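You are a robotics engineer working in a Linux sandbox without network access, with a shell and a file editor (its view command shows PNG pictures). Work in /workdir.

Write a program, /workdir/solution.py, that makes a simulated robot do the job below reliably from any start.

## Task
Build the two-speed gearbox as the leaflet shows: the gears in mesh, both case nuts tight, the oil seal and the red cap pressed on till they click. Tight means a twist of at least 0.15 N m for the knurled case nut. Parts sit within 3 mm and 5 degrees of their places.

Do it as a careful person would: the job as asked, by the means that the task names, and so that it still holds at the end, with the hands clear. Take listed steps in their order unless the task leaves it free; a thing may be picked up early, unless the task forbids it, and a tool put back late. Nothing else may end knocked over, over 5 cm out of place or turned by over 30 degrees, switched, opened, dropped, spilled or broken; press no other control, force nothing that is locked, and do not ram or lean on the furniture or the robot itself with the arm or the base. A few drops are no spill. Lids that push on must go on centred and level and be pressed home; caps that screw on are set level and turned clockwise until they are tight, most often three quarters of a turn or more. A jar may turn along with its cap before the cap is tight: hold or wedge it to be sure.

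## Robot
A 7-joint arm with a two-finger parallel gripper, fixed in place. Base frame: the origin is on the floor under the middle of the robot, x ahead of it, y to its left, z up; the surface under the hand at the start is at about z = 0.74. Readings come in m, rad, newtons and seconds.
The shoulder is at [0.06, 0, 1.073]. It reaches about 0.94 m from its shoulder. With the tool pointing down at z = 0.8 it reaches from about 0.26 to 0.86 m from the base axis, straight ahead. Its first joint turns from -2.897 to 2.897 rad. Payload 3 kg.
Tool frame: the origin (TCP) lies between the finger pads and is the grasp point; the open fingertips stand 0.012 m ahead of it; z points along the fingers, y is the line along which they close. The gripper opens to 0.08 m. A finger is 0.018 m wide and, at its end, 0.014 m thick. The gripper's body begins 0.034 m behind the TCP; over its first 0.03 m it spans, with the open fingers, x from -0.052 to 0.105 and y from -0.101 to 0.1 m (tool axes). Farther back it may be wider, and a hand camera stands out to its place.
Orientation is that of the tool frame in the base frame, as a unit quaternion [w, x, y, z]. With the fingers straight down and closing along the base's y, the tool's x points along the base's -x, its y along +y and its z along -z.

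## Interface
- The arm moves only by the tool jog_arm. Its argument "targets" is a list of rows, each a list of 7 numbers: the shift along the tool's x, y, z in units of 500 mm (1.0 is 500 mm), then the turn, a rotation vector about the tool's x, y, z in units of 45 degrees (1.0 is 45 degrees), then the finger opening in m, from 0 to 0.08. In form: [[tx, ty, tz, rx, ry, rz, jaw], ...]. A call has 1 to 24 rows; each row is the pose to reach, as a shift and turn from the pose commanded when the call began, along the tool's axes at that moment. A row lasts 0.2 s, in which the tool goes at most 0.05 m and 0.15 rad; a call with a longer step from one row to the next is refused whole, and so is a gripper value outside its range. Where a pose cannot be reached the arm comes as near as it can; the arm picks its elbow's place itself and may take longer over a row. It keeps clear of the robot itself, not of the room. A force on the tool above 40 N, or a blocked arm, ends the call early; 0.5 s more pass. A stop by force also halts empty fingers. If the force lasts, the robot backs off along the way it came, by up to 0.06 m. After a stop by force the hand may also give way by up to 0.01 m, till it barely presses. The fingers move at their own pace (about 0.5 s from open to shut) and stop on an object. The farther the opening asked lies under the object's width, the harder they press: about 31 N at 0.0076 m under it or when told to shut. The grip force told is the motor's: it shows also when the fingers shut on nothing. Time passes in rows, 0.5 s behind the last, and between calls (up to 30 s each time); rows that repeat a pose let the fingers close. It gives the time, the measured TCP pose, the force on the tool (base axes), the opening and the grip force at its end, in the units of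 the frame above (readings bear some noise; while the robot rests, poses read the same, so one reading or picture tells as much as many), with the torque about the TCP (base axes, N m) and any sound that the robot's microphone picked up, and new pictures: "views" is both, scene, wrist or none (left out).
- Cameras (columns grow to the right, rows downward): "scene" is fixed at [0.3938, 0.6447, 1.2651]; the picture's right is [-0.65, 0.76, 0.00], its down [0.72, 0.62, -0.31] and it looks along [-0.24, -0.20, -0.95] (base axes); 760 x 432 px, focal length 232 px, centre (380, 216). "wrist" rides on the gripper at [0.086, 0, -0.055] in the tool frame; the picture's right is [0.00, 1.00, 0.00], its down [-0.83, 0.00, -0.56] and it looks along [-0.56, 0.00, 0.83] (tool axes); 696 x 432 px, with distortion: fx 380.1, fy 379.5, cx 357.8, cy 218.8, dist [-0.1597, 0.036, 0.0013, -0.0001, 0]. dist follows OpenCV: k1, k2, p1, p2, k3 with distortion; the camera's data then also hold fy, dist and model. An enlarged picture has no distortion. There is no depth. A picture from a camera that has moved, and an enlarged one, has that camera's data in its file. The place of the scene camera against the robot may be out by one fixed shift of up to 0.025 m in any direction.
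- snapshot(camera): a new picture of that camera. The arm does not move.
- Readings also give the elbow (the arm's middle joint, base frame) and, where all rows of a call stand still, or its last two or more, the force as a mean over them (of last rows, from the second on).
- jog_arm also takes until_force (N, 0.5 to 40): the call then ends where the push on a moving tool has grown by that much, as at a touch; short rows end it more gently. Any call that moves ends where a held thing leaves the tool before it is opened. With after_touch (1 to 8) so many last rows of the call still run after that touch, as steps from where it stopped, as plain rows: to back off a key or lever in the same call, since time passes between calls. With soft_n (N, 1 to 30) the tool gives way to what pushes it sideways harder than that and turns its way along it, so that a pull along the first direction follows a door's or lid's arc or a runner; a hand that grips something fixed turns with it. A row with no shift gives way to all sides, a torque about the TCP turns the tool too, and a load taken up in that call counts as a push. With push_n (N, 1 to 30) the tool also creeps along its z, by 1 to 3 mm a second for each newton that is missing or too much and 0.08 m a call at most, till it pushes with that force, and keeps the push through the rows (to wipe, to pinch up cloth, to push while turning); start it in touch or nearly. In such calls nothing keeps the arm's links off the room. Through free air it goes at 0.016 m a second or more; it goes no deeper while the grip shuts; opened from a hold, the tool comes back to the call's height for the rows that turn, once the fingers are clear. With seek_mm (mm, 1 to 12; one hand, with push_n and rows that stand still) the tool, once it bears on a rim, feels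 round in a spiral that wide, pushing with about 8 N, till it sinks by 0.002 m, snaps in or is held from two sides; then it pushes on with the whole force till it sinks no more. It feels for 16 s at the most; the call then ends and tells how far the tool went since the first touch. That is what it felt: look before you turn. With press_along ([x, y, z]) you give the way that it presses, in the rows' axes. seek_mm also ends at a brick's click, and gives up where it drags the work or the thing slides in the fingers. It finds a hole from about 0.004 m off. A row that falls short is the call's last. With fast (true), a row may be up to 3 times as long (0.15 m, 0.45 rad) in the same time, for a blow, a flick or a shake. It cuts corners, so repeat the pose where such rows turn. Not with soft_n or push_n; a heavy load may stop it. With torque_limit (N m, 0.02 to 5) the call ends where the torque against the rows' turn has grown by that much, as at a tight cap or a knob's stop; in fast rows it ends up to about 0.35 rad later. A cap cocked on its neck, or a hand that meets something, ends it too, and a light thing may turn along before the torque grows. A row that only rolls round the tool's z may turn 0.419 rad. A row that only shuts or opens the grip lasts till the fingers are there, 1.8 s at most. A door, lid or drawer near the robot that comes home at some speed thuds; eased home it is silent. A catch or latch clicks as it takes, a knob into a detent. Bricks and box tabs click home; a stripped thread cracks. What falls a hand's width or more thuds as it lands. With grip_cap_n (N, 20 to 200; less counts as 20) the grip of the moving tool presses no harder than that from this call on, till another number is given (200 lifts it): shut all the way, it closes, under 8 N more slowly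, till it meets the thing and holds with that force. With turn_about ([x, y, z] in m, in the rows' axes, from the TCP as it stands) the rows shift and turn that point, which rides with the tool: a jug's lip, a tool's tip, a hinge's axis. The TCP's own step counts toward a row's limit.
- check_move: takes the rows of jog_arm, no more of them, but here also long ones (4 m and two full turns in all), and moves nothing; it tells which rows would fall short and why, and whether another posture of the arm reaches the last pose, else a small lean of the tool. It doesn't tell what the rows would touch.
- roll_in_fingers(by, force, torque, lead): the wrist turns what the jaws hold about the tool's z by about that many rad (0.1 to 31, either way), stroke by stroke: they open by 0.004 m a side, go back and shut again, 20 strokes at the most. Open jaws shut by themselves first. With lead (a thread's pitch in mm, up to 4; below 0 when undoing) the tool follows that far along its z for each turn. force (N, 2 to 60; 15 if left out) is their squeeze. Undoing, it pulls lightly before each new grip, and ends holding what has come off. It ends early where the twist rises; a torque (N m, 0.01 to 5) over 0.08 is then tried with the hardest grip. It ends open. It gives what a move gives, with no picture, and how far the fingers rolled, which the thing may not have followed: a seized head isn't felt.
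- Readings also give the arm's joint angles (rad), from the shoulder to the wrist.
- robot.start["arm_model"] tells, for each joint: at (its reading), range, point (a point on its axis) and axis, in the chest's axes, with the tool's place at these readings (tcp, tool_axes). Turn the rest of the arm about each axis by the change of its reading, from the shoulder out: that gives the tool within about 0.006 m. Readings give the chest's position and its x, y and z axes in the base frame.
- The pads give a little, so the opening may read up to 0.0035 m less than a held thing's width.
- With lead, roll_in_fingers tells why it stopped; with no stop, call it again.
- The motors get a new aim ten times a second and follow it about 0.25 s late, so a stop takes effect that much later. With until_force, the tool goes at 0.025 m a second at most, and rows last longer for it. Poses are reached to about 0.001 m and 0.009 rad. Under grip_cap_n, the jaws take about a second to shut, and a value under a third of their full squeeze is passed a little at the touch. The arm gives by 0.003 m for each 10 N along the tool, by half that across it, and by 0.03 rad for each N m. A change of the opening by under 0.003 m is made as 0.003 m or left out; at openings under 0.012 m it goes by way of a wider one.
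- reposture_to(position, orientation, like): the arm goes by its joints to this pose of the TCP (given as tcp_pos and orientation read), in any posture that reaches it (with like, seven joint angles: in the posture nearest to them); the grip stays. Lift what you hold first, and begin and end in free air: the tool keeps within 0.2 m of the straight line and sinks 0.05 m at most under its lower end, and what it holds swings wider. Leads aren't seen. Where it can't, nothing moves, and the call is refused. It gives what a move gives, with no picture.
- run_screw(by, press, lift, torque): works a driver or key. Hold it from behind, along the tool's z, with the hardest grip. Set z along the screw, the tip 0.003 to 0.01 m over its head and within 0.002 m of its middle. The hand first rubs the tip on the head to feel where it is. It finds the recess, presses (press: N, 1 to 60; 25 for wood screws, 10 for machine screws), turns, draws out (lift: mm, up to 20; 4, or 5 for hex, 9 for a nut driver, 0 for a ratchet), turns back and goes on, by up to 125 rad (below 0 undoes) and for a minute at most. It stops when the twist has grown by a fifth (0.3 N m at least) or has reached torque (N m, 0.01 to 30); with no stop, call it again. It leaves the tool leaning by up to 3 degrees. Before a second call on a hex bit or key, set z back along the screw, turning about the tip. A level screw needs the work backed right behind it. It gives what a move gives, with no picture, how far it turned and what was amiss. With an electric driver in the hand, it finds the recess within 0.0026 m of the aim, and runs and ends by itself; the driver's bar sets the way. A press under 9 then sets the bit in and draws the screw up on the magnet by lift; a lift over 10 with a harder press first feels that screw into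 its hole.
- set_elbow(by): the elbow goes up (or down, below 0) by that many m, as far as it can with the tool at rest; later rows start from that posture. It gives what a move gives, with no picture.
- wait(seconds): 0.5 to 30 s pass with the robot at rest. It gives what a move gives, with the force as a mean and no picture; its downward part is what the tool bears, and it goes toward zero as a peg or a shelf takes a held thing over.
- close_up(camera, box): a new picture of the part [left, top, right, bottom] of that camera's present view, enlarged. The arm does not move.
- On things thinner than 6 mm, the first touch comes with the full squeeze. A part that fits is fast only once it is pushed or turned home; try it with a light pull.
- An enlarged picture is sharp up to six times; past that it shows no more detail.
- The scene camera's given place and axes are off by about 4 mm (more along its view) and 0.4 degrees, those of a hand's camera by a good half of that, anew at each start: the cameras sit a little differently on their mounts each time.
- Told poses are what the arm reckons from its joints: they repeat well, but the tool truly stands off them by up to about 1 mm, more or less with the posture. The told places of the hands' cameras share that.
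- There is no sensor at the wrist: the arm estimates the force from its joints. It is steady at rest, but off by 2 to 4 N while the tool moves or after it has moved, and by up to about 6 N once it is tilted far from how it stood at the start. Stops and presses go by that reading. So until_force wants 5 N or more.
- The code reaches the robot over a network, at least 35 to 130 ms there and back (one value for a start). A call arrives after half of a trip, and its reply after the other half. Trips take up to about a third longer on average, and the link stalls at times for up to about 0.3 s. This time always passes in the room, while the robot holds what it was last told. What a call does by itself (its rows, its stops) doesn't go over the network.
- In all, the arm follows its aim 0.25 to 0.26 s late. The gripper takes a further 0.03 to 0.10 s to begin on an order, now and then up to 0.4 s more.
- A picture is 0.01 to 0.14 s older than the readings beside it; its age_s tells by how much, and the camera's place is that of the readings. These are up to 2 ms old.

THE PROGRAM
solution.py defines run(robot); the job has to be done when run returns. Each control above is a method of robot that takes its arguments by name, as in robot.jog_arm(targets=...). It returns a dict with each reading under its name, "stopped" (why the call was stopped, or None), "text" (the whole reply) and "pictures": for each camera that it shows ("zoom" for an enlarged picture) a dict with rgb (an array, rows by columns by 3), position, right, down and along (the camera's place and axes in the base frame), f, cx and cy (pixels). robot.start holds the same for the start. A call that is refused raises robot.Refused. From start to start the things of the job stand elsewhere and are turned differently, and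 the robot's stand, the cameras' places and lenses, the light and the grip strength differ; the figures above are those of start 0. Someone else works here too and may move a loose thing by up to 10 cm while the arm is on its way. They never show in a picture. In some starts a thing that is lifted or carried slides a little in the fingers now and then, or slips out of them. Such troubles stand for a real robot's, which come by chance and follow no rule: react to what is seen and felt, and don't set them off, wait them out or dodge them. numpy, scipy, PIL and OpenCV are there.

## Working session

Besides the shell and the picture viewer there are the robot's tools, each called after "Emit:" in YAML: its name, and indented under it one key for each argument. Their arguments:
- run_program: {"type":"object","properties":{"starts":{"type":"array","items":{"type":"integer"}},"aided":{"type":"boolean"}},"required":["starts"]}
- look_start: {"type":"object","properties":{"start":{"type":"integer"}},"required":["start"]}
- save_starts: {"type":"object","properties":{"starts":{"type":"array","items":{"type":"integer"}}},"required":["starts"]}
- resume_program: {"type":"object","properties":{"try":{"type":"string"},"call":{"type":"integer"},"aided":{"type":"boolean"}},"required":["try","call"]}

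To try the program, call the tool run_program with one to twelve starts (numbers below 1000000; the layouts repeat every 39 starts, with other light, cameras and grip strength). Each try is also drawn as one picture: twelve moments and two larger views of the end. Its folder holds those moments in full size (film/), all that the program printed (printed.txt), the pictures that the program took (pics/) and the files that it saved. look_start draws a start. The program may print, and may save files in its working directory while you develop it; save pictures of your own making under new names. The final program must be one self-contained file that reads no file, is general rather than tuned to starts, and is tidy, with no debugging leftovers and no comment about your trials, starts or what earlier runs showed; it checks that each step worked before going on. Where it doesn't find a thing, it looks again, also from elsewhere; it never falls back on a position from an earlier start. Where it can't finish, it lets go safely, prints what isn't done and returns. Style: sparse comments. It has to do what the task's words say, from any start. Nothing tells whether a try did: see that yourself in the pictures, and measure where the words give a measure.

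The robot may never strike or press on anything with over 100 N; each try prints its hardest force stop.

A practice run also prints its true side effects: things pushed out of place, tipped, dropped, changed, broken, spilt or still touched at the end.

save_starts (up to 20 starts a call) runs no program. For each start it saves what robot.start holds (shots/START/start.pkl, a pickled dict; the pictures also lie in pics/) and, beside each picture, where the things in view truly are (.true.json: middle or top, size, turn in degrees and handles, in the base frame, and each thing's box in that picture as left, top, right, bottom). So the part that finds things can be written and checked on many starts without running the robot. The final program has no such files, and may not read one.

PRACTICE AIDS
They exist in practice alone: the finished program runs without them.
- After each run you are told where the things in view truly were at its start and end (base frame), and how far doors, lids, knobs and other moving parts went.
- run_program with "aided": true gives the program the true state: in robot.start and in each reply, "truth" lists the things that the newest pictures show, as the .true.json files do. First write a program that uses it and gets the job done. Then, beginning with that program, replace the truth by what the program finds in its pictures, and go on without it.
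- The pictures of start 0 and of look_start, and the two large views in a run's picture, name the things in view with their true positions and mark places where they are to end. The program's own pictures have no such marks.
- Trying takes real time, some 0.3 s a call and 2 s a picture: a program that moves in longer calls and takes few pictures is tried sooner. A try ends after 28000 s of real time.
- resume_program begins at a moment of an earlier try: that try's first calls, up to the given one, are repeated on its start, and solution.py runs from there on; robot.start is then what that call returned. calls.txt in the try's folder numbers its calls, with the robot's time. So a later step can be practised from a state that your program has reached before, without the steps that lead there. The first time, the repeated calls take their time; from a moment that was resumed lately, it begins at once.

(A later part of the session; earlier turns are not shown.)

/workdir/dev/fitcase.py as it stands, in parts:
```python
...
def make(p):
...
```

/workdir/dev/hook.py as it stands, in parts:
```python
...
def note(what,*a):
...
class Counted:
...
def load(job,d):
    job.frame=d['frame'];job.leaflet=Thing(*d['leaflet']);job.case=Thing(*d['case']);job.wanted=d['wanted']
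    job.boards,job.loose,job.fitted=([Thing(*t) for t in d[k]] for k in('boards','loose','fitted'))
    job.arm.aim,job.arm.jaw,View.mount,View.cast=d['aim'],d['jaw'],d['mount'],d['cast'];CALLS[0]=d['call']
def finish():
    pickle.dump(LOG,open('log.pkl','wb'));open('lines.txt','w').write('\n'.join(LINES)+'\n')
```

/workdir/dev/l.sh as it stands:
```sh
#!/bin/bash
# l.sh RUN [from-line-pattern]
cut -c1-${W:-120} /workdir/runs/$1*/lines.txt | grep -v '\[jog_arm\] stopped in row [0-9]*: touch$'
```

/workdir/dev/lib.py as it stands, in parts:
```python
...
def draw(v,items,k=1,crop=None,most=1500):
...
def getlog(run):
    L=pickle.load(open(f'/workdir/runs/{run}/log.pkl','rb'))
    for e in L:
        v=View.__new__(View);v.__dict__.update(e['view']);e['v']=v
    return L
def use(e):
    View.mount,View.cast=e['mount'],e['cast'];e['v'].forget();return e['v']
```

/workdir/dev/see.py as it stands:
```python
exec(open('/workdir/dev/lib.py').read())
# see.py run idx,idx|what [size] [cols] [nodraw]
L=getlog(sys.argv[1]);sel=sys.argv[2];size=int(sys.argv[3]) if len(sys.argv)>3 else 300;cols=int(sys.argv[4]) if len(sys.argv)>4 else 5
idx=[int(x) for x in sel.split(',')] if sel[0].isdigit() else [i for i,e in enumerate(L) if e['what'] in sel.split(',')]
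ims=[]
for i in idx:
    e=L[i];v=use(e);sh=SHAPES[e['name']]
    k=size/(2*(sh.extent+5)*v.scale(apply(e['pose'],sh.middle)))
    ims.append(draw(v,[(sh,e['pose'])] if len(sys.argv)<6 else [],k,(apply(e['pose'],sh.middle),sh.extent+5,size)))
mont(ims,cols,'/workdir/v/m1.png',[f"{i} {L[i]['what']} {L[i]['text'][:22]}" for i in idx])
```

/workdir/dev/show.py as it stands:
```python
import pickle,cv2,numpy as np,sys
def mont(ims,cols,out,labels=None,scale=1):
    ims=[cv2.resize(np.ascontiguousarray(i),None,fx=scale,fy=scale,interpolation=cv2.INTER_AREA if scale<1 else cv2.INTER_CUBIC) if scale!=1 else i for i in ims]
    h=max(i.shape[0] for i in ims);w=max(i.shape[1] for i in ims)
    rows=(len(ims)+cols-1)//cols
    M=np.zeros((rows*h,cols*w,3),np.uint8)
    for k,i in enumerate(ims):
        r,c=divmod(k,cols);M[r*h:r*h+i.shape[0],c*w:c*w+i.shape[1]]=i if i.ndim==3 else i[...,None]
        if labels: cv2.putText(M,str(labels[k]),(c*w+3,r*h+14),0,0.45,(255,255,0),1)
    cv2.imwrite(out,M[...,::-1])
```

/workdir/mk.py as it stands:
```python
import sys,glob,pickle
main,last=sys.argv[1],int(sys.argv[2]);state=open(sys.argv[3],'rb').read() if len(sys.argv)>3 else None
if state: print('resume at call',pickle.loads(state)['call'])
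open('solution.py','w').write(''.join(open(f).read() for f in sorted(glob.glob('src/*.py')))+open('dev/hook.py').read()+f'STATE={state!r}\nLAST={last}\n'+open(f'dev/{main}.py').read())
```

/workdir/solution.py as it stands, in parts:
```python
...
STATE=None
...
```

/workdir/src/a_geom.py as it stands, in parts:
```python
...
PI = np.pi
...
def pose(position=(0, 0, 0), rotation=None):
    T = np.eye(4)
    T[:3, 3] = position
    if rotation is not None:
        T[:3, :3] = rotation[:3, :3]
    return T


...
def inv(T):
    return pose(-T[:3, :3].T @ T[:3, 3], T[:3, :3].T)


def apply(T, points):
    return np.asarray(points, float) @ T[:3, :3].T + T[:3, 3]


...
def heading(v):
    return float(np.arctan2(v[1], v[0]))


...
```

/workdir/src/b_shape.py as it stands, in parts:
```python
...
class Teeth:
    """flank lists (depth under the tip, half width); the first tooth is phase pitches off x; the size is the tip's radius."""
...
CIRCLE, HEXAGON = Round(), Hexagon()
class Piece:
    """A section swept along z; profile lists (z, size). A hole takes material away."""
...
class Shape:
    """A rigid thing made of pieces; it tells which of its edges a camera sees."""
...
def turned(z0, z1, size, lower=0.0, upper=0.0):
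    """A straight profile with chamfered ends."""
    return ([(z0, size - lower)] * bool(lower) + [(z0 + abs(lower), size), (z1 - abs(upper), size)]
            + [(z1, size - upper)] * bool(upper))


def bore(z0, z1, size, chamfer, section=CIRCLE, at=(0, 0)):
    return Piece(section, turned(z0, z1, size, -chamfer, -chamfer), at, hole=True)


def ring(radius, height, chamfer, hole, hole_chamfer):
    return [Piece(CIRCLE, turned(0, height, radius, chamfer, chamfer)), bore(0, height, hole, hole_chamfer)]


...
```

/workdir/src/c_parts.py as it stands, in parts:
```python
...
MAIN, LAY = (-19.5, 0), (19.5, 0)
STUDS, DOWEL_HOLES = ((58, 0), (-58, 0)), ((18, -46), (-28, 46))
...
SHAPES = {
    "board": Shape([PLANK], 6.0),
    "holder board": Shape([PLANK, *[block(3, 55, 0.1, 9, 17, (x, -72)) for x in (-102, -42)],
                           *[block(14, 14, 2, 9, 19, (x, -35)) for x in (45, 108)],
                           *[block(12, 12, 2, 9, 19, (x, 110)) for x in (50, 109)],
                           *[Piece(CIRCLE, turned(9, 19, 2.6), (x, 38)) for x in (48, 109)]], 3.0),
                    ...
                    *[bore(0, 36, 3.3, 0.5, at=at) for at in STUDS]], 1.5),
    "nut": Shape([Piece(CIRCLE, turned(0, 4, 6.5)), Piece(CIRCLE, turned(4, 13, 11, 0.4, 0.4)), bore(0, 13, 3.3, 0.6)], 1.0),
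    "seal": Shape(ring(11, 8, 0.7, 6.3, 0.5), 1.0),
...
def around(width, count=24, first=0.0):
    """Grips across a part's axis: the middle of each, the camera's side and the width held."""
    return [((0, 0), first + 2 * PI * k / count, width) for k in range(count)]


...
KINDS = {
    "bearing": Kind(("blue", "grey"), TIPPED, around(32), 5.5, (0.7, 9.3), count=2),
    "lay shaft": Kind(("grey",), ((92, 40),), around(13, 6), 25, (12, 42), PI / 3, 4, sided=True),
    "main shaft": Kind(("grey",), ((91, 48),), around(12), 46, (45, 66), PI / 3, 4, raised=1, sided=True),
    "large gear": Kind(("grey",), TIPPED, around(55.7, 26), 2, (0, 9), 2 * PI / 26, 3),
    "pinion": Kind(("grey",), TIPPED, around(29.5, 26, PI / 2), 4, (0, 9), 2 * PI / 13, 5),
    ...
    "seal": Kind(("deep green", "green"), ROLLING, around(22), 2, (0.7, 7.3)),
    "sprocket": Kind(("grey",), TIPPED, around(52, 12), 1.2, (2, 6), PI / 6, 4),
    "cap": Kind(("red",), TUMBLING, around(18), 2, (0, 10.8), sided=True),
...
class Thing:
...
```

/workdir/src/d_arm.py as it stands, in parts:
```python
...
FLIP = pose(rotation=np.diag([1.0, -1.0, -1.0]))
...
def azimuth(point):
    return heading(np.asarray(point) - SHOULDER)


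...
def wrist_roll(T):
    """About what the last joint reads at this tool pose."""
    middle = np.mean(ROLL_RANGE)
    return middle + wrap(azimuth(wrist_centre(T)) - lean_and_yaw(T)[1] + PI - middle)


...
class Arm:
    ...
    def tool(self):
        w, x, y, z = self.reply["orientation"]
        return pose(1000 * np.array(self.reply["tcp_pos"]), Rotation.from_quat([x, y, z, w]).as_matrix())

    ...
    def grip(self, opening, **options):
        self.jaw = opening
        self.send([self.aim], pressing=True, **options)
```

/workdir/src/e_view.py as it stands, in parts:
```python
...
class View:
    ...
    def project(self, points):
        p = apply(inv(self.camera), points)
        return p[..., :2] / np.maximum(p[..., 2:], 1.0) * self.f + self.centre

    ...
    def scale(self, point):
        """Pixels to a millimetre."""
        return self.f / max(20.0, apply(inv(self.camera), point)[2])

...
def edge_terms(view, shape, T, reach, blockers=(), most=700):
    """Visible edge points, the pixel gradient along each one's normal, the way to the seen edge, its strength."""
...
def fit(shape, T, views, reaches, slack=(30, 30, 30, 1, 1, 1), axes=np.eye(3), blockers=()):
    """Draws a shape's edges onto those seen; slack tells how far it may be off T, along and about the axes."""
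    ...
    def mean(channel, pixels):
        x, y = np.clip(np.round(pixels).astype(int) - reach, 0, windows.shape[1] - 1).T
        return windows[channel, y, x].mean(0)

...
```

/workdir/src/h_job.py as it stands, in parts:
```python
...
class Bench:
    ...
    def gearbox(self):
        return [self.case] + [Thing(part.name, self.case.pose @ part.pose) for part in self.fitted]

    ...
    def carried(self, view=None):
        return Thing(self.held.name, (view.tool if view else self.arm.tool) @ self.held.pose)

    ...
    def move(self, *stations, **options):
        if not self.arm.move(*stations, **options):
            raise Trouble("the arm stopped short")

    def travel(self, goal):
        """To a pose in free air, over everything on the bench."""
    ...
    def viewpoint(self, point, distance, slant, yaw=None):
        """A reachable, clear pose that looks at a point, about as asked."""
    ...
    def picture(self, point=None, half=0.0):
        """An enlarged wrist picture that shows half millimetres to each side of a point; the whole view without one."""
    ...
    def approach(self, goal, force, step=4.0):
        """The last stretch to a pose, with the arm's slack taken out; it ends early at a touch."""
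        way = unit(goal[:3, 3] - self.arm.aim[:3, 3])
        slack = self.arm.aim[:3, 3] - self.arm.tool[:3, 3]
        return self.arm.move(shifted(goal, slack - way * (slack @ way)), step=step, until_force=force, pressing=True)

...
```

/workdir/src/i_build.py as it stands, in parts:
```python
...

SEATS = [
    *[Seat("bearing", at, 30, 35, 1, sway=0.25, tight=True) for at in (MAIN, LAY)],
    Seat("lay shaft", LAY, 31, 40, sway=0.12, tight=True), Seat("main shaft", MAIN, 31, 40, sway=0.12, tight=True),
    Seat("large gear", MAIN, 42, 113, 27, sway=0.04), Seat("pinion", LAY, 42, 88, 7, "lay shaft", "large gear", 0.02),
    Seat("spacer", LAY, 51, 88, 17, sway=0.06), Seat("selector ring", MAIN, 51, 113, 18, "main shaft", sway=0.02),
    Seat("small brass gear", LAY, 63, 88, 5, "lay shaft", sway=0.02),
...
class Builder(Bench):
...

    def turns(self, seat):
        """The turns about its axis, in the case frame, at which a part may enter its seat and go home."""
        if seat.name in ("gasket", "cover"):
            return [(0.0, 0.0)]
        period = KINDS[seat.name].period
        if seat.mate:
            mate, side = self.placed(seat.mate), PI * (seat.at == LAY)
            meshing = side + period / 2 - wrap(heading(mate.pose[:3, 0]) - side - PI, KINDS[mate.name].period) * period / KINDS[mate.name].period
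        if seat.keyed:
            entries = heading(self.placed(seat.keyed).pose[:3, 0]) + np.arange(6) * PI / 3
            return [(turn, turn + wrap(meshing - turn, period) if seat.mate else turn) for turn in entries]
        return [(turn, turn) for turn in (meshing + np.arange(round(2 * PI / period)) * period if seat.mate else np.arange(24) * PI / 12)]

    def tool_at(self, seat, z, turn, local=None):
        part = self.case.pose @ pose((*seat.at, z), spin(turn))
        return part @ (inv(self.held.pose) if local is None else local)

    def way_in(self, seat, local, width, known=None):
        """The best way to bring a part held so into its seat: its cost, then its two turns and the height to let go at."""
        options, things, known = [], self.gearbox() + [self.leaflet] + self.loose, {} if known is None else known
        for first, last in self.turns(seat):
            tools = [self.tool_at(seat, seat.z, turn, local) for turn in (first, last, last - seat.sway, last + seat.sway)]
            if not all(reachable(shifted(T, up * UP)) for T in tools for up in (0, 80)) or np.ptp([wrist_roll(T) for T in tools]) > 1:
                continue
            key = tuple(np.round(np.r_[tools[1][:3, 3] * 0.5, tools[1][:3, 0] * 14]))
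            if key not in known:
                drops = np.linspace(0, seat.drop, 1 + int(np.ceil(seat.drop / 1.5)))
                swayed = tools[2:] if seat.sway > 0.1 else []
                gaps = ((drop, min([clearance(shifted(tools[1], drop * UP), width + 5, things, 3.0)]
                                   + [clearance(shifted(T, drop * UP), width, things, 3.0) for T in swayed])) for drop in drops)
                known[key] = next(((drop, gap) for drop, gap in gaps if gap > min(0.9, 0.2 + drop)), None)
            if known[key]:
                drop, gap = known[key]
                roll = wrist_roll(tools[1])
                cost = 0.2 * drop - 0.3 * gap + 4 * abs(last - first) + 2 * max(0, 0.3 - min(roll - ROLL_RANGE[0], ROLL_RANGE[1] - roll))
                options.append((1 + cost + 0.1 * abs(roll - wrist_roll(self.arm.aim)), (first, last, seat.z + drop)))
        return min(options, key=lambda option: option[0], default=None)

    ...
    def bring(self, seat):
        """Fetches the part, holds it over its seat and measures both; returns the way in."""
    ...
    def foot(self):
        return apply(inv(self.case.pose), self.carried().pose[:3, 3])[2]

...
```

```bash
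cd /workdir && W=400 dev/l.sh 020_start3 | head -3;  W=400 dev/l.sh 020_start5 | head -3; dev/l.sh 020_start6
```

```text
5   [jog_arm] out of reach, approached as far as the arm can: row 5 (row 5: the arm is stretched; short by 0.011 m and 0.017 rad) | None
Traceback (most recent call last):
  File "solution.py", line 1573, in run
5   [jog_arm] out of reach, approached as far as the arm can: row 7 (row 7: the arm is stretched; short by 0.023 m and 0.035 rad) | None
Traceback (most recent call last):
  File "solution.py", line 1573, in run
34 stock 20 [('bearing', 31)]
34 ==== state 0 bearing t=57 cpu=21
36 inspect#0 bearing 0.83 [567.5 -16.8 754. ] tilt 0
39 gripped bearing 30.70 32 32.60
43 held#1 bearing 0.82 [-0.05  0.43  0.09] [0.2 0.2 0.2]
44 case#2  0.66 [-0.58 -0.25 -0.19] [-0.  -0.1  0. ]
47 lower bearing 30.00 29.83 0 [0.8, -4.7, 6.1]
52 fitted#3 bearing 0.85 [-19.47   0.29  31.44] [   2.3    0.2 -105.7]
52 ==== state 1 bearing t=102 cpu=25
54 inspect#4 bearing 0.83 [471.2 -20.5 751.9] tilt 30
57 gripped bearing 30.20 32 33.00
61 held#5 bearing 0.81 [-0.73  0.36  0.12] [ 0.2 -0.1  0.4]
62 case#6  0.65 [ 0.35 -0.11  0.04] [0.1 0.2 0. ]
65 lower bearing 30.00 29.56 0 [-2.3, 1.8, 6.9]
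70 fitted#7 bearing 0.86 [19.75  0.53 30.41] [-1.000e-01  4.000e-01 -1.202e+02]
70 ==== state 2 lay shaft t=135 cpu=27
72 inspect#8 lay shaft 0.51 [665.  110.9 768.5] tilt 0
75 gripped lay shaft 13.00 13 32.90
78 held#9 lay shaft 0.78 [-0.09 -0.32  0.6 ] [-1.   0.8 -0.3]
79 case#10  0.63 [-0.08  0.05  0.29] [ 0.1 -0.   0.1]
82 lower lay shaft 31.00 31.26 0 [0.4, -0.5, 8.1]
87 fitted#11 lay shaft 0.80 [19.45  0.62 30.68] [ 1.   0.2 76.1]
87 ==== state 3 main shaft t=164 cpu=30
89 inspect#12 main shaft 0.35 [470.8  89.9 791. ] tilt 0
92 gripped main shaft 11.80 12 32.70
95 held#13 main shaft 0.59 [0.58 0.08 0.01] [ 0.5 -0.3 -1.6]
96 case#14  0.62 [ 0.3   0.34 -0.32] [ 0.  0. -0.]
99 lower main shaft 31.00 30.11 0 [-0.9, -1.1, 7.5]
104 fitted#15 main shaft 0.69 [-19.62   0.58  31.06] [ 0.7  0.1 89.5]
104 ==== state 4 large gear t=194 cpu=33
106 inspect#16 large gear 0.62 [ 443.5 -284.9  753.5] tilt 0
109 gripped large gear 54.60 55.70 32.90
112 held#17 large gear 0.76 [ 0.38 -0.27 -0.44] [-0.1  0.2 -0.4]
113 case#18  0.62 [-0.39  0.34 -0.15] [ 0.  -0.  -0.1]
117 lower large gear 66.00 65.62 0 [2.2, -1.3, 0.1]
122 fitted#19 large gear 0.59 [-19.7   -0.38  41.57] [-1.000e-01 -1.000e-01  1.195e+02]
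122 ==== state 5 pinion t=226 cpu=40
124 inspect#20 pinion 0.58 [ 512.6 -284.3  753.5] tilt 0
126 inspect#21 pinion 0.75 [ 512.5 -284.2  753.5] tilt 0
129 gripped pinion 0.00 29.50 23.90
132 TROUBLE the fingers missed the pinion
155 inspect#22 pinion 0.58 [ 472.1 -329.8  753.5] tilt 0
157 inspect#23 pinion 0.70 [ 472.4 -329.7  753.5] tilt 0
160 gripped pinion 28.10 29.50 33.10
164 held#24 pinion 0.79 [ 0.02  0.56 -0.17] [-0.4  0.2  0.2]
165 case#25  0.61 [ 0.12 -0.23  0.32] [-0.2 -0.1  0. ]
166 fitted#26 lay shaft 0.82 [20.37  0.06 30.61] [-0.8 -0.8 75.5]
167 fitted#27 large gear 0.71 [-19.54  -0.15  41.34] [  0.6  -1.  119. ]
170 lower pinion 66 65.63 0 [1.7, -2.0, -0.1]
172 lower pinion 42.00 41.53 0 [1.0, -2.6, 2.1]
177 fitted#28 pinion 0.71 [19.6  -0.23 42.  ] [ -0.4  -0.1 -44.3]
177 ==== state 6 spacer t=319 cpu=52
179 inspect#29 spacer 0.72 [ 463.6 -478.7  755. ] tilt 0
182 gripped spacer 21.00 22 33.30
185 held#30 spacer 0.86 [0.14 0.97 0.06] [-0.2 -0.  -0.5]
186 case#31  0.65 [-0.34 -0.4  -0.09] [-0. -0.  0.]
190 lower spacer 51.00 51.24 0 [0.7, -0.7, 1.6]
195 fitted#32 spacer 0.85 [20.43  0.29 51.32] [ 0.2  0.2 72.9]
195 ==== state 7 selector ring t=348 cpu=54
197 inspect#33 selector ring 0.79 [ 387.  -559.6  755. ] tilt 0
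200 gripped selector ring 31.10 32 33.20
203 held#34 selector ring 0.78 [-0.5  -0.07  0.07] [-0.1  0.   0.5]
204 case#35  0.65 [ 0.15 -0.05 -0.06] [ 0.1  0.1 -0.1]
205 fitted#36 main shaft 0.73 [-19.92   1.08  31.34] [ 1.5 -0.3 89.2]
209 lower selector ring 66.00 65.32 0 [-0.5, -1.5, 1.4]
214 fitted#37 selector ring 0.71 [-18.97   0.27  51.  ] [ 1.000e-01 -7.000e-01  1.491e+02]
214 ==== state 8 small brass gear t=379 cpu=57
216 inspect#38 small brass gear 0.65 [ 606.1 -313.9  753.5] tilt 0
219 gripped small brass gear 36.30 37.70 33.00
222 held#39 small brass gear 0.74 [ 0.33 -0.38 -0.36] [0.5 0.2 0.3]
223 case#40  0.64 [-0.01  0.25  0.09] [0.  0.1 0.1]
224 fitted#41 lay shaft 0.74 [19.8   0.14 31.67] [ 0.3  0.2 76.7]
227 lower small brass gear 63.00 62.82 0 [1.4, -1.8, -1.4]
232 fitted#42 small brass gear 0.75 [19.81 -0.07 62.08] [   0.3   -1.4 -162.9]
232 ==== state 9 large brass gear t=405 cpu=60
234 inspect#43 large brass gear 0.71 [ 653.5 -464.4  753.5] tilt 0
237 gripped large brass gear 46.20 47.60 33.20
240 held#44 large brass gear 0.79 [ 0.82  0.34 -0.48] [-0.2  0.3  0.2]
241 case#45  0.66 [ 0.03 -0.02 -0.21] [-0.1 -0.  -0.1]
242 fitted#46 small brass gear 0.75 [ 1.969e+01 -6.000e-02  6.220e+01] [  -0.2    0.2 -163.1]
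246 lower large brass gear 63.00 63.22 0 [0.9, -1.3, 1.4]
251 fitted#47 large brass gear 0.78 [-1.956e+01  6.000e-02  6.237e+01] [  0.2  -0.5 126.5]
251 ==== state 10 washer t=438 cpu=64
253 inspect#48 washer 0.80 [ 506.2 -487.2  758. ] tilt 0
256 gripped washer 24.80 26 32.90
259 held#49 washer 0.74 [ 0.44  0.64 -0.24] [0.2 0.5 1.8]
260 case#50  0.66 [ 0.13 -0.01 -0.  ] [ 0.1  0.  -0. ]
264 lower washer 75.00 75.08 0 [-0.2, -2.9, 2.7]
269 fitted#51 washer 0.84 [-19.48  -0.35  72.05] [  0.9  -1.1 135.7]
269 ==== state 11 dowel t=467 cpu=66
271 inspect#52 dowel 0.90 [455.4 119.6 760. ] tilt 0
274 gripped dowel 6.90 8 33.10
277 held#53 dowel 0.80 [0.15 0.33 0.11] [0.1 0.1 0.4]
278 case#54  0.69 [-0.1  -0.14  0.28] [-0. -0.  0.]
282 lower dowel 34.00 33.86 0 [1.3, -0.5, 8.7]
287 fitted#55 dowel 0.87 [ 18.17 -46.03  35.51] [-1.  -0.2  1.6]
287 ==== state 12 dowel t=501 cpu=71
289 inspect#56 dowel 0.86 [390.8  93.3 760. ] tilt 0
292 gripped dowel 6.90 8 33.00
295 held#57 dowel 0.80 [-0.38  0.32 -0.19] [ 0.2 -0.2 -0.1]
303 inspect#58 dowel 0.85 [ 467.2 -321.4  760. ] tilt 0
306 gripped dowel 6.70 8 32.80
309 held#59 dowel 0.78 [ 1.03 -0.35 -0.47] [-0.3  0.2  0.3]
310 case#60  0.65 [-0.02  0.3  -0.28] [ 0.1 -0.   0. ]
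314 lower dowel 34.00 34.26 0 [-1.2, -0.8, 7.3]
319 fitted#61 dowel 0.87 [-27.81  46.48  35.06] [-0.6 -0.  60. ]
319 ==== state 13 gasket t=554 cpu=78
321 inspect#62 gasket 0.59 [436.8 207.4 757.7] tilt 0
323 inspect#63 gasket 0.79 [436.3 207.7 757.7] tilt 0
325 inspect#64 gasket 0.80 [436.1 207.3 757.7] tilt 0
328 gripped gasket 10.90 12.50 33.00
331 held#65 gasket 0.79 [ 0.54 -0.42 -0.03] [-0.1  0.   0.2]
332 case#66  0.55 [ 0.09  0.06 -0.08] [-0.   0.   0.1]
336 lower gasket 62.00 62.51 0 [0.1, 0.5, 2.6]
341 fitted#67 gasket 0.72 [-0.37  0.21 43.87] [ 0.1 -0.2  0. ]
341 ==== state 14 cover t=592 cpu=81
343 inspect#68 cover 0.73 [582.4 256.1 772.5] tilt 0
346 gripped cover 33.60 34 32.80
349 held#69 cover 0.71 [-0.22 -0.15 -0.01] [-0.2  0.2  0.3]
350 case#70  0.61 [ 0.03  0.36 -0.76] [ 0.   0.1 -0.1]
355 lower cover 45.50 46.45 0 [2.2, -1.4, -3.4]
360 fitted#71 cover 0.68 [ 0.18 -0.13 46.63] [-0.1 -0.1  0.2]
360 ==== state 15 nut t=628 cpu=83
```

```bash
cd /workdir && python3 dev/see.py 020_start6 19,28,32,37,42,47,51,55,61,65,67,71 400 4 nodraw
```

```text
(no output)
```

View /workdir/v/m1.png

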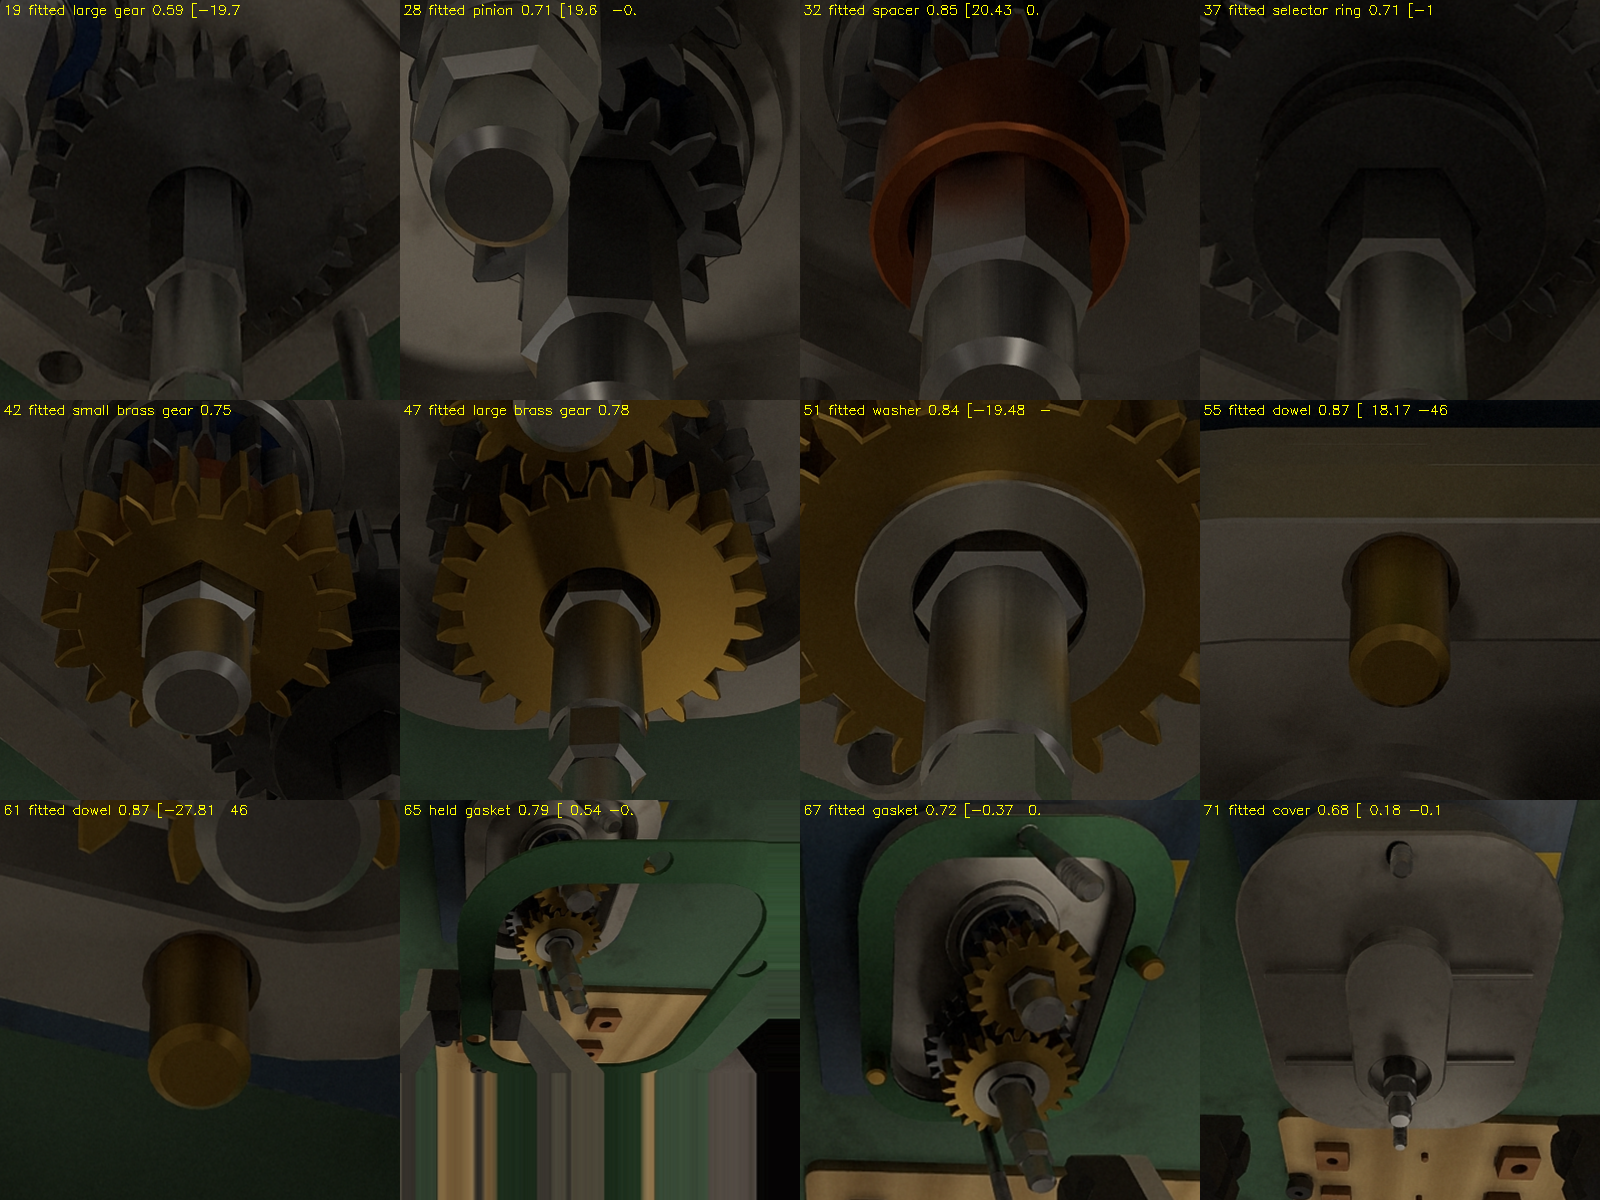

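```bash
cd /workdir && cat > dev/exp.py <<'EOF'
def run(robot):
    job=Builder(Counted(robot));load(job,pickle.loads(STATE));arm=job.arm
    for part in list(job.loose):
        for d,sl,dy in((150,0.35,0),(135,0.95,0),(135,0.95,1.3)):
            job.travel(job.viewpoint(part.middle,d,sl,azimuth(part.middle)+PI+dy))
            v=job.picture(part.middle,part.shape.extent+6);note('inspect',part.name,v,part)
    for at in (STUDS[0],MAIN):
        p=apply(job.case.pose,(*at,92))
        job.travel(job.viewpoint(p,135,0.95,azimuth(p)+PI))
        v=job.picture(p,22);note('inspect','cover',v,job.gearbox()[-1])
    finish()
EOF
python3 mk.py exp 0 runs/020_start6/state15.pkl
```

```text
resume at call 360
```

Emit:
resume_program:
  try: "020_start6"
  call: 360

```text
start 6: the program ran to its end; ended at 698 s after 35 calls; force stops 0; side effects: none; picture: runs/021_start6/film.png
truly, at the start (base frame, m): gearbox case middle [0.566, -0.165, 0.787], turned -89.0 degrees; ball bearing middle [0.567, -0.016, 0.754], turned -72.0 degrees; ball bearing middle [0.471, -0.02, 0.752], turned -7.0 degrees; long main shaft middle [0.471, 0.09, 0.791], turned -91.0 degrees; short lay shaft middle [0.665, 0.112, 0.768], turned -113.0 degrees; large gear middle [0.444, -0.284, 0.753], turned 89.0 degrees; small pinion middle [0.513, -0.283, 0.753], turned 83.0 degrees; black selector ring middle [0.388, -0.559, 0.755], turned -173.0 degrees; bronze spacer middle [0.465, -0.478, 0.755], turned -11.0 degrees; large brass gear middle [0.655, -0.463, 0.753], turned -87.0 degrees; small brass gear middle [0.607, -0.313, 0.753], turned 115.0 degrees; thrust washer middle [0.508, -0.486, 0.758], turned -90.0 degrees; brass dowel middle [0.455, 0.121, 0.76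], turned -26.0 degrees; green case gasket middle [0.436, 0.208, 0.758], turned -91.0 degrees; gearbox cover middle [0.582, 0.257, 0.773], turned 16.0 degrees; chain sprocket middle [0.51, -0.561, 0.753], turned -115.0 degrees
truly, at the end (base frame, m): gearbox case middle [0.566, -0.165, 0.787], turned -89.0 degrees; long main shaft middle [0.566, -0.146, 0.811], turned -120.0 degrees; green case gasket middle [0.567, -0.165, 0.785], turned -89.0 degrees; gearbox cover middle [0.567, -0.165, 0.809], turned -88.0 degrees; chain sprocket middle [0.51, -0.561, 0.753], turned -115.0 degrees; knurled case nut middle [0.644, 0.062, 0.755], turned 52.0 degrees; green oil seal middle [0.579, -0.524, 0.753], turned 169.0 degrees; red shaft cap middle [0.616, -0.537, 0.755], turned -5.0 degrees; gearbox leaflet middle [0.825, -0.215, 0.873], turned -90.0 degrees; gear board middle [0.513, -0.416, 0.748], turned -90.0 degrees; gearbox shaft board middle [0.507, 0.135, 0.75], turned -91.0 degrees
```

```bash
cd /workdir && cat > /tmp/a.py <<'EOF'
exec(open('/workdir/dev/lib.py').read())
L=getlog('021_start6');ims=[]
for e in L:
    v=use(e);v.rgb=np.uint8(255*(v.rgb/255.)**0.6)
    im=draw(v,[(SHAPES[e['name']],e['pose'])],1.0);c=v.project(apply(e['pose'],SHAPES[e['name']].middle)) if e['name']!='cover' else v.size/2
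    ims.append(cv2.resize(cv2.getRectSubPix(im,(400,400),tuple(map(float,c))),(330,330),interpolation=cv2.INTER_AREA))
mont(ims,6,'v/m1.png',[e['name'] for e in L])
EOF
python3 /tmp/a.py
```

```text
(no output)
```

View /workdir/v/m1.png

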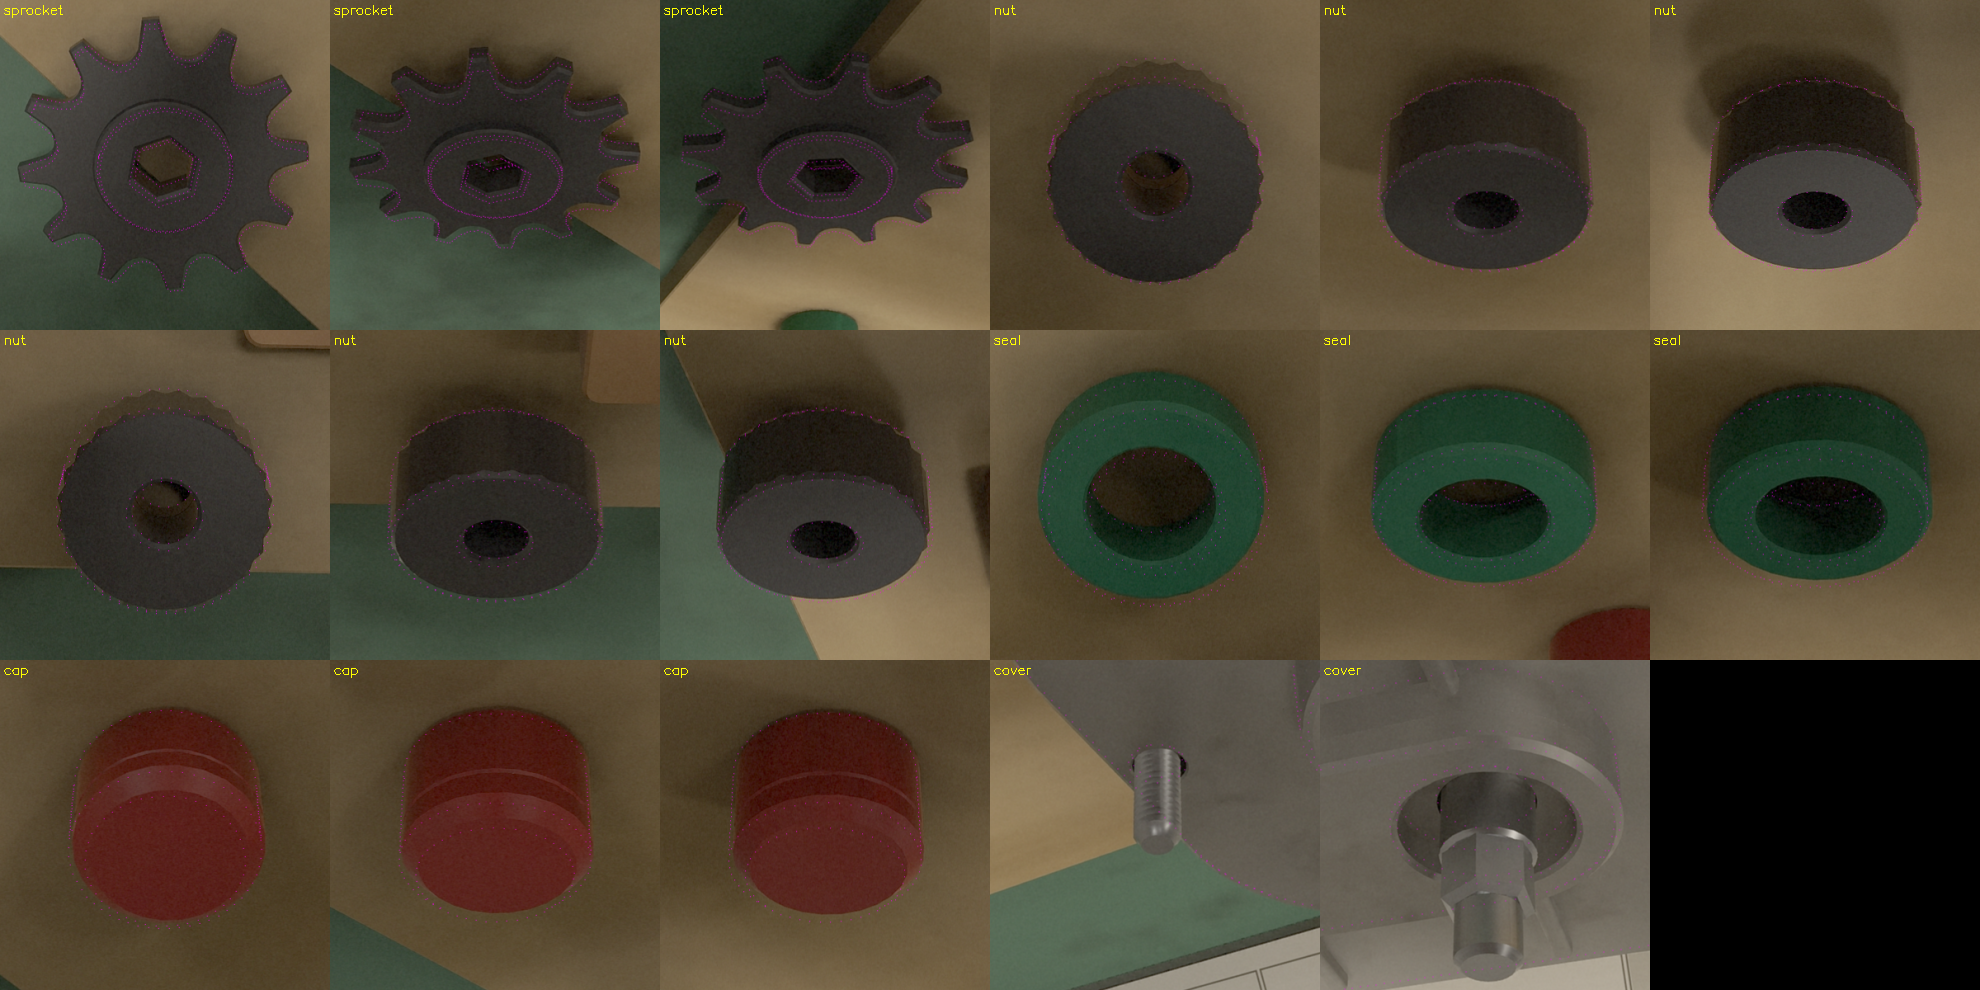

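```bash
cd /workdir && cat > dev/tune.py <<'EOF'
exec(open('/workdir/dev/lib.py').read())
def sharp(shape,T,views):
    sh=[]
    for v in views:
        w,s=edge_terms(v,shape,T,0.6,most=1500)[2:];sh+=list(s*np.exp(-(w/(0.17*v.scale(T[:3,3])))**2))
    return np.mean(sh)
def tune(make,p,groups,slack=(9,9,.05,.002,.002,.2),steps=(.3,.15,.07)):
    def ev(p):
        s=make(**p);tot=0
        for g in groups:
            for v,T in zip(g[0],g[1]): tot+=sharp(s,fit(s,T,[v],(.7,.5),slack),[v])
        return tot/sum(len(g[0]) for g in groups)
    s=make(**p)
    for g in groups: g[1]=[fit(s,g[1],[v],(2,1.2,.7,.5),slack) for v in g[0]]
    best=ev(p);print(best)
    for st in steps:
        for k in p:
            for d in(st,-st):
                ok=False
                while True:
                    q=dict(p);q[k]=p[k]+d;e=ev(q)
                    if e>best+1e-4: best,p,ok=e,q,True
                    else: break
                if ok: break
        print(round(best,3),{k:round(v,2) for k,v in p.items()},flush=True)
    return p
EOF
cat > /tmp/a.py <<'EOF'
exec(open('/workdir/dev/tune.py').read())
L=getlog('021_start6')
G=lambda a:[[use(e) for e in L[a:a+3]],L[a]['pose']]
print([(e['name'],round(e['pose'][2,2],2),round(e['pose'][2,3],1)) for e in L[::3]])
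g=G(12)
if g[1][2,2]<0: g[1]=g[1]@pose((0,0,12.4),FLIP)
tune(lambda R,h,c,zs,r2:Shape([Piece(CIRCLE,[(0,R),(zs,R),(zs+.01,r2),(h-c,r2),(h,r2-c)],drawn=[0,1,3,4])],1.),dict(R=9,h=12.4,c=1.6,zs=8,r2=8.9),[g])
tune(lambda R,z0,h,c,b,bc:Shape([Piece(CIRCLE,turned(0,z0,6.5)),Piece(CIRCLE,turned(z0,h,R,0,c)),bore(0,h,b,bc)],1.),dict(R=11,z0=4,h=13,c=.5,b=3.3,bc=.6),[G(3),G(6)])
tune(lambda R,h,c,b,bc:Shape(ring(R,h,c,b,bc),1.),dict(R=11,h=8,c=.7,b=6.3,bc=.5),[G(9)])
tune(lambda R,w0,w1,w2,d3,z0,z1,hub,a:Shape([Piece(Teeth(12,R,[(0,w0),(3.5,w1),(5.3,w2),(d3,5.0)],.5),turned(z0,z1,R)),Piece(CIRCLE,turned(0,8,hub,.5,.5)),bore(0,8,a,.8,HEXAGON)],.8),dict(R=26.5,w0=1.5,w1=2.2,w2=3.3,d3=6.3,z0=2,z1=6,hub=12.5,a=5.25),[G(0)],steps=(.3,.12))
EOF
time python3 /tmp/a.py
```

```text
[('sprocket', np.float64(1.0), np.float64(749.0)), ('nut', np.float64(1.0), np.float64(749.0)), ('nut', np.float64(1.0), np.float64(749.0)), ('seal', np.float64(1.0), np.float64(749.0)), ('cap', np.float64(1.0), np.float64(749.0)), ('cover', np.float64(1.0), np.float64(784.4))]
0.6341243927956776
0.732 {'R': 8.7, 'h': 12.4, 'c': 1.6, 'zs': 8.3, 'r2': 8.9}
0.732 {'R': 8.7, 'h': 12.4, 'c': 1.6, 'zs': 8.3, 'r2': 8.9}
0.75 {'R': 8.7, 'h': 12.4, 'c': 1.6, 'zs': 8.23, 'r2': 8.97}
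0.5194244881131034
0.569 {'R': 11, 'z0': 4.9, 'h': 12.7, 'c': 0.5, 'b': 3.3, 'bc': 0.6}
0.614 {'R': 11, 'z0': 4.45, 'h': 12.55, 'c': 0.5, 'b': 3.3, 'bc': 0.45}
0.641 {'R': 10.93, 'z0': 4.31, 'h': 12.76, 'c': 0.5, 'b': 3.37, 'bc': 0.38}
0.6492696459382071
0.698 {'R': 11, 'h': 8, 'c': 0.7, 'b': 6.3, 'bc': 0.2}
0.714 {'R': 11, 'h': 8, 'c': 0.7, 'b': 6.3, 'bc': 0.35}
0.728 {'R': 10.93, 'h': 8.07, 'c': 0.7, 'b': 6.23, 'bc': 0.35}
0.3245796279191895
0.426 {'R': 25.9, 'w0': 1.2, 'w1': 1.9, 'w2': 3.3, 'd3': 6.0, 'z0': 2.6, 'z1': 6, 'hub': 13.1, 'a': 5.25}
0.498 {'R': 25.9, 'w0': 1.32, 'w1': 2.02, 'w2': 3.3, 'd3': 6.0, 'z0': 2.48, 'z1': 5.76, 'hub': 12.98, 'a': 5.25}
real	0m10.415s
user	0m9.449s
sys	0m0.288s
```

```bash
cd /workdir && python3 - <<'EOF'
p='src/c_parts.py';s=open(p).read()
a=s.index('    "nut": Shape');b=s.index('}\n\n\nTIPPED')
s=s[:a]+'''    "nut": Shape([Piece(CIRCLE, turned(0, 4.3, 6.5)), Piece(CIRCLE, turned(4.3, 12.8, 10.95, 0, 0.5)), bore(0, 12.8, 3.35, 0.4)], 1.0),
    "seal": Shape(ring(10.95, 8, 0.7, 6.25, 0.35), 1.0),
    "sprocket": Shape([Piece(Teeth(12, 25.9, [(0, 1.3), (3.5, 2), (5.3, 3.3), (6, 5)], 0.5), turned(2.4, 5.7, 25.9)),
                       Piece(CIRCLE, turned(0, 8, 13, 0.5, 0.5)), bore(0, 8, 5.25, 0.8, HEXAGON)], 0.8),
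    "cap": Shape([Piece(CIRCLE, turned(0, 8.2, 8.7)), Piece(CIRCLE, turned(8.2, 12.4, 9, 0, 1.6)), bore(-1, 8.2, 4.2, 0)], 1.0),
'''+s[b:]
s=s.replace("around(52, 12), 1.2, (2, 6)","around(51.6, 12), 1.2, (2.4, 5.7)")
open(p,'w').write(s)
EOF
cat > dev/exp.py <<'EOF'
def run(robot):
    job=Builder(Counted(robot));load(job,pickle.loads(STATE));arm=job.arm
    def say(t): note('x',t,job.foot(),'%.0f'%np.degrees(heading(arm.tool[:3,0])),arm.reply['ft_force'],arm.reply['wrist_torque'][2],round(arm.width,1))
    seat=SEATS[15];seat.sway=0.7
    first,last,low=job.bring(seat)
    job.move(job.tool_at(seat,98,first),step=10);say('over')
    print(arm.reply['text'])
    job.approach(job.tool_at(seat,88,first),6,1.0);say('touch')
    z=job.foot()-2
    for k in range(1,8):
        arm.move(job.tool_at(seat,z,first-0.28*k),pressing=True,rest=0);say(k)
    v=job.picture(job.carried().middle,20);note('held','nut',v,job.carried())
    finish()
EOF
python3 mk.py exp 0 runs/020_start6/state15.pkl
```

```text
resume at call 360
```

Emit:
resume_program:
  try: "020_start6"
  call: 360

```text
start 6: the program crashed; ended at 775 s after 98 calls; force stops 0; side effects: none; picture: runs/022_start6/film.png
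truly, at the start (base frame, m): gearbox case middle [0.566, -0.165, 0.787], turned -89.0 degrees; ball bearing middle [0.567, -0.016, 0.754], turned -72.0 degrees; ball bearing middle [0.471, -0.02, 0.752], turned -7.0 degrees; long main shaft middle [0.471, 0.09, 0.791], turned -91.0 degrees; short lay shaft middle [0.665, 0.112, 0.768], turned -113.0 degrees; large gear middle [0.444, -0.284, 0.753], turned 89.0 degrees; small pinion middle [0.513, -0.283, 0.753], turned 83.0 degrees; black selector ring middle [0.388, -0.559, 0.755], turned -173.0 degrees; bronze spacer middle [0.465, -0.478, 0.755], turned -11.0 degrees; large brass gear middle [0.655, -0.463, 0.753], turned -87.0 degrees; small brass gear middle [0.607, -0.313, 0.753], turned 115.0 degrees; thrust washer middle [0.508, -0.486, 0.758], turned -90.0 degrees; brass dowel middle [0.455, 0.121, 0.76], turned -26.0 degrees; green case gasket middle [0.436, 0.208, 0.758], turned -91.0 degrees; gearbox cover middle [0.582, 0.257, 0.773], turned 16.0 degrees; chain sprocket middle [0.51, -0.561, 0.753], turned -115.0 degrees
truly, at the end (base frame, m): gearbox case middle [0.566, -0.165, 0.787], turned -89.0 degrees; long main shaft middle [0.566, -0.146, 0.811], turned -120.0 degrees; gearbox cover middle [0.567, -0.165, 0.809], turned -88.0 degrees; chain sprocket middle [0.51, -0.561, 0.753], turned -115.0 degrees; knurled case nut middle [0.602, 0.13, 0.755], turned 154.0 degrees; knurled case nut middle [0.554, 0.199, 0.755], turned -70.0 degrees; green oil seal middle [0.579, -0.524, 0.753], turned 169.0 degrees; red shaft cap middle [0.616, -0.537, 0.755], turned -5.0 degrees; gearbox shaft board middle [0.507, 0.135, 0.75], turned -91.0 degrees
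Traceback (most recent call last):
  File "solution.py", line 1571, in run
    first,last,low=job.bring(seat)
                   ~~~~~~~~~^^^^^^
  File "solution.py", line 1446, in bring
    self.fetch(seat.name, lambda grip: self.way_in(seat, grip.local, grip.width, known))
    ~~~~~~~~~~^^^^^^^^^^^^^^^^^^^^^^^^^^^^^^^^^^^^^^^^^^^^^^^^^^^^^^^^^^^^^^^^^^^^^^^^^^
  File "solution.py", line 1341, in fetch
    raise Trouble(f"the {name} could not be taken")
<run_path>.Trouble: the nut could not be taken
```

```bash
cd /workdir && python3 - <<'EOF'
p='src/i_build.py';s=open(p).read()
s=s.replace('''        period = KINDS[seat.name].period
''','''        period = KINDS[seat.name].period
        if seat.name == "nut":
            return [(turn + STROKE / 2, turn - STROKE / 2) for turn in np.array([0, PI]) - heading(local[:3, 0])]
''').replace("def turns(self, seat):","def turns(self, seat, local):").replace("self.turns(seat)","self.turns(seat, local)")
s=s.replace("np.ptp([wrist_roll(T) for T in tools]) > 1:","np.ptp([wrist_roll(T) for T in tools]) > 2:")
s=s.replace("SEATS = [","STROKE = 1.5\nSEATS = [")
open(p,'w').write(s)
EOF
cat > dev/exp.py <<'EOF'
def run(robot):
    job=Builder(Counted(robot));load(job,pickle.loads(STATE));arm=job.arm
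    def say(t): note('x',t,job.foot(),'%.0f'%np.degrees(heading(arm.tool[:3,0])),arm.reply['ft_force'],arm.reply['wrist_torque'][2],round(arm.width,1))
    seat=SEATS[15]
    first,last,low=job.bring(seat)
    job.move(job.tool_at(seat,98,first),step=10);say('over')
    job.approach(job.tool_at(seat,88,first),6,1.0);say('touch')
    for n in range(5):
        z=job.foot()
        for k in range(1,4):
            arm.move(job.tool_at(seat,z-2,first-0.5*k),pressing=True,rest=1);say(k)
        arm.move(job.tool_at(seat,job.foot(),last),pressing=True);arm.grip(28);z=job.foot()
        arm.move(job.tool_at(seat,z,first));arm.grip(0);say('regrip')
        v=job.picture(job.carried().middle,20);T=fit(job.held.shape,job.carried().pose,[v],(2,1.2,.7),(.2,.2,3,.05,.05,.01));note('held','nut',v,Thing('nut',T),inv(job.case.pose)@T)
    finish()
EOF
python3 mk.py exp 0 runs/020_start6/state15.pkl
```

```text
resume at call 360
```

Emit:
resume_program:
  try: "020_start6"
  call: 360

```text
start 6: the program ran to its end; ended at 704 s after 52 calls; force stops 0; side effects: gb nut1 is still touched; picture: runs/023_start6/film.png
truly, at the start (base frame, m): gearbox case middle [0.566, -0.165, 0.787], turned -89.0 degrees; ball bearing middle [0.567, -0.016, 0.754], turned -72.0 degrees; ball bearing middle [0.471, -0.02, 0.752], turned -7.0 degrees; long main shaft middle [0.471, 0.09, 0.791], turned -91.0 degrees; short lay shaft middle [0.665, 0.112, 0.768], turned -113.0 degrees; large gear middle [0.444, -0.284, 0.753], turned 89.0 degrees; small pinion middle [0.513, -0.283, 0.753], turned 83.0 degrees; black selector ring middle [0.388, -0.559, 0.755], turned -173.0 degrees; bronze spacer middle [0.465, -0.478, 0.755], turned -11.0 degrees; large brass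 gear middle [0.655, -0.463, 0.753], turned -87.0 degrees; small brass gear middle [0.607, -0.313, 0.753], turned 115.0 degrees; thrust washer middle [0.508, -0.486, 0.758], turned -90.0 degrees; brass dowel middle [0.455, 0.121, 0.76], turned -26.0 degrees; green case gasket middle [0.436, 0.208, 0.758], turned -91.0 degrees; gearbox cover middle [0.582, 0.257, 0.773], turned 16.0 degrees; chain sprocket middle [0.51, -0.561, 0.753], turned -115.0 degrees
truly, at the end (base frame, m): gearbox case middle [0.566, -0.165, 0.787], turned -89.0 degrees; green case gasket middle [0.567, -0.165, 0.785], turned -89.0 degrees; gearbox cover middle [0.567, -0.166, 0.809], turned -89.0 degrees; chain sprocket middle [0.51, -0.561, 0.753], turned -115.0 degrees; knurled case nut middle [0.602, 0.13, 0.755], turned 154.0 degrees; knurled case nut middle [0.567, -0.223, 0.833], turned -68.0 degrees; green oil seal middle [0.579, -0.524, 0.753], turned 169.0 degrees; red shaft cap middle [0.616, -0.537, 0.755], turned -5.0 degrees; gear board middle [0.513, -0.416, 0.748], turned -90.0 degrees; gearbox leaflet middle [0.825, -0.215, 0.873], turned -90.0 degrees; gearbox shaft board middle [0.507, 0.135, 0.75], turned -91.0 degrees
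```

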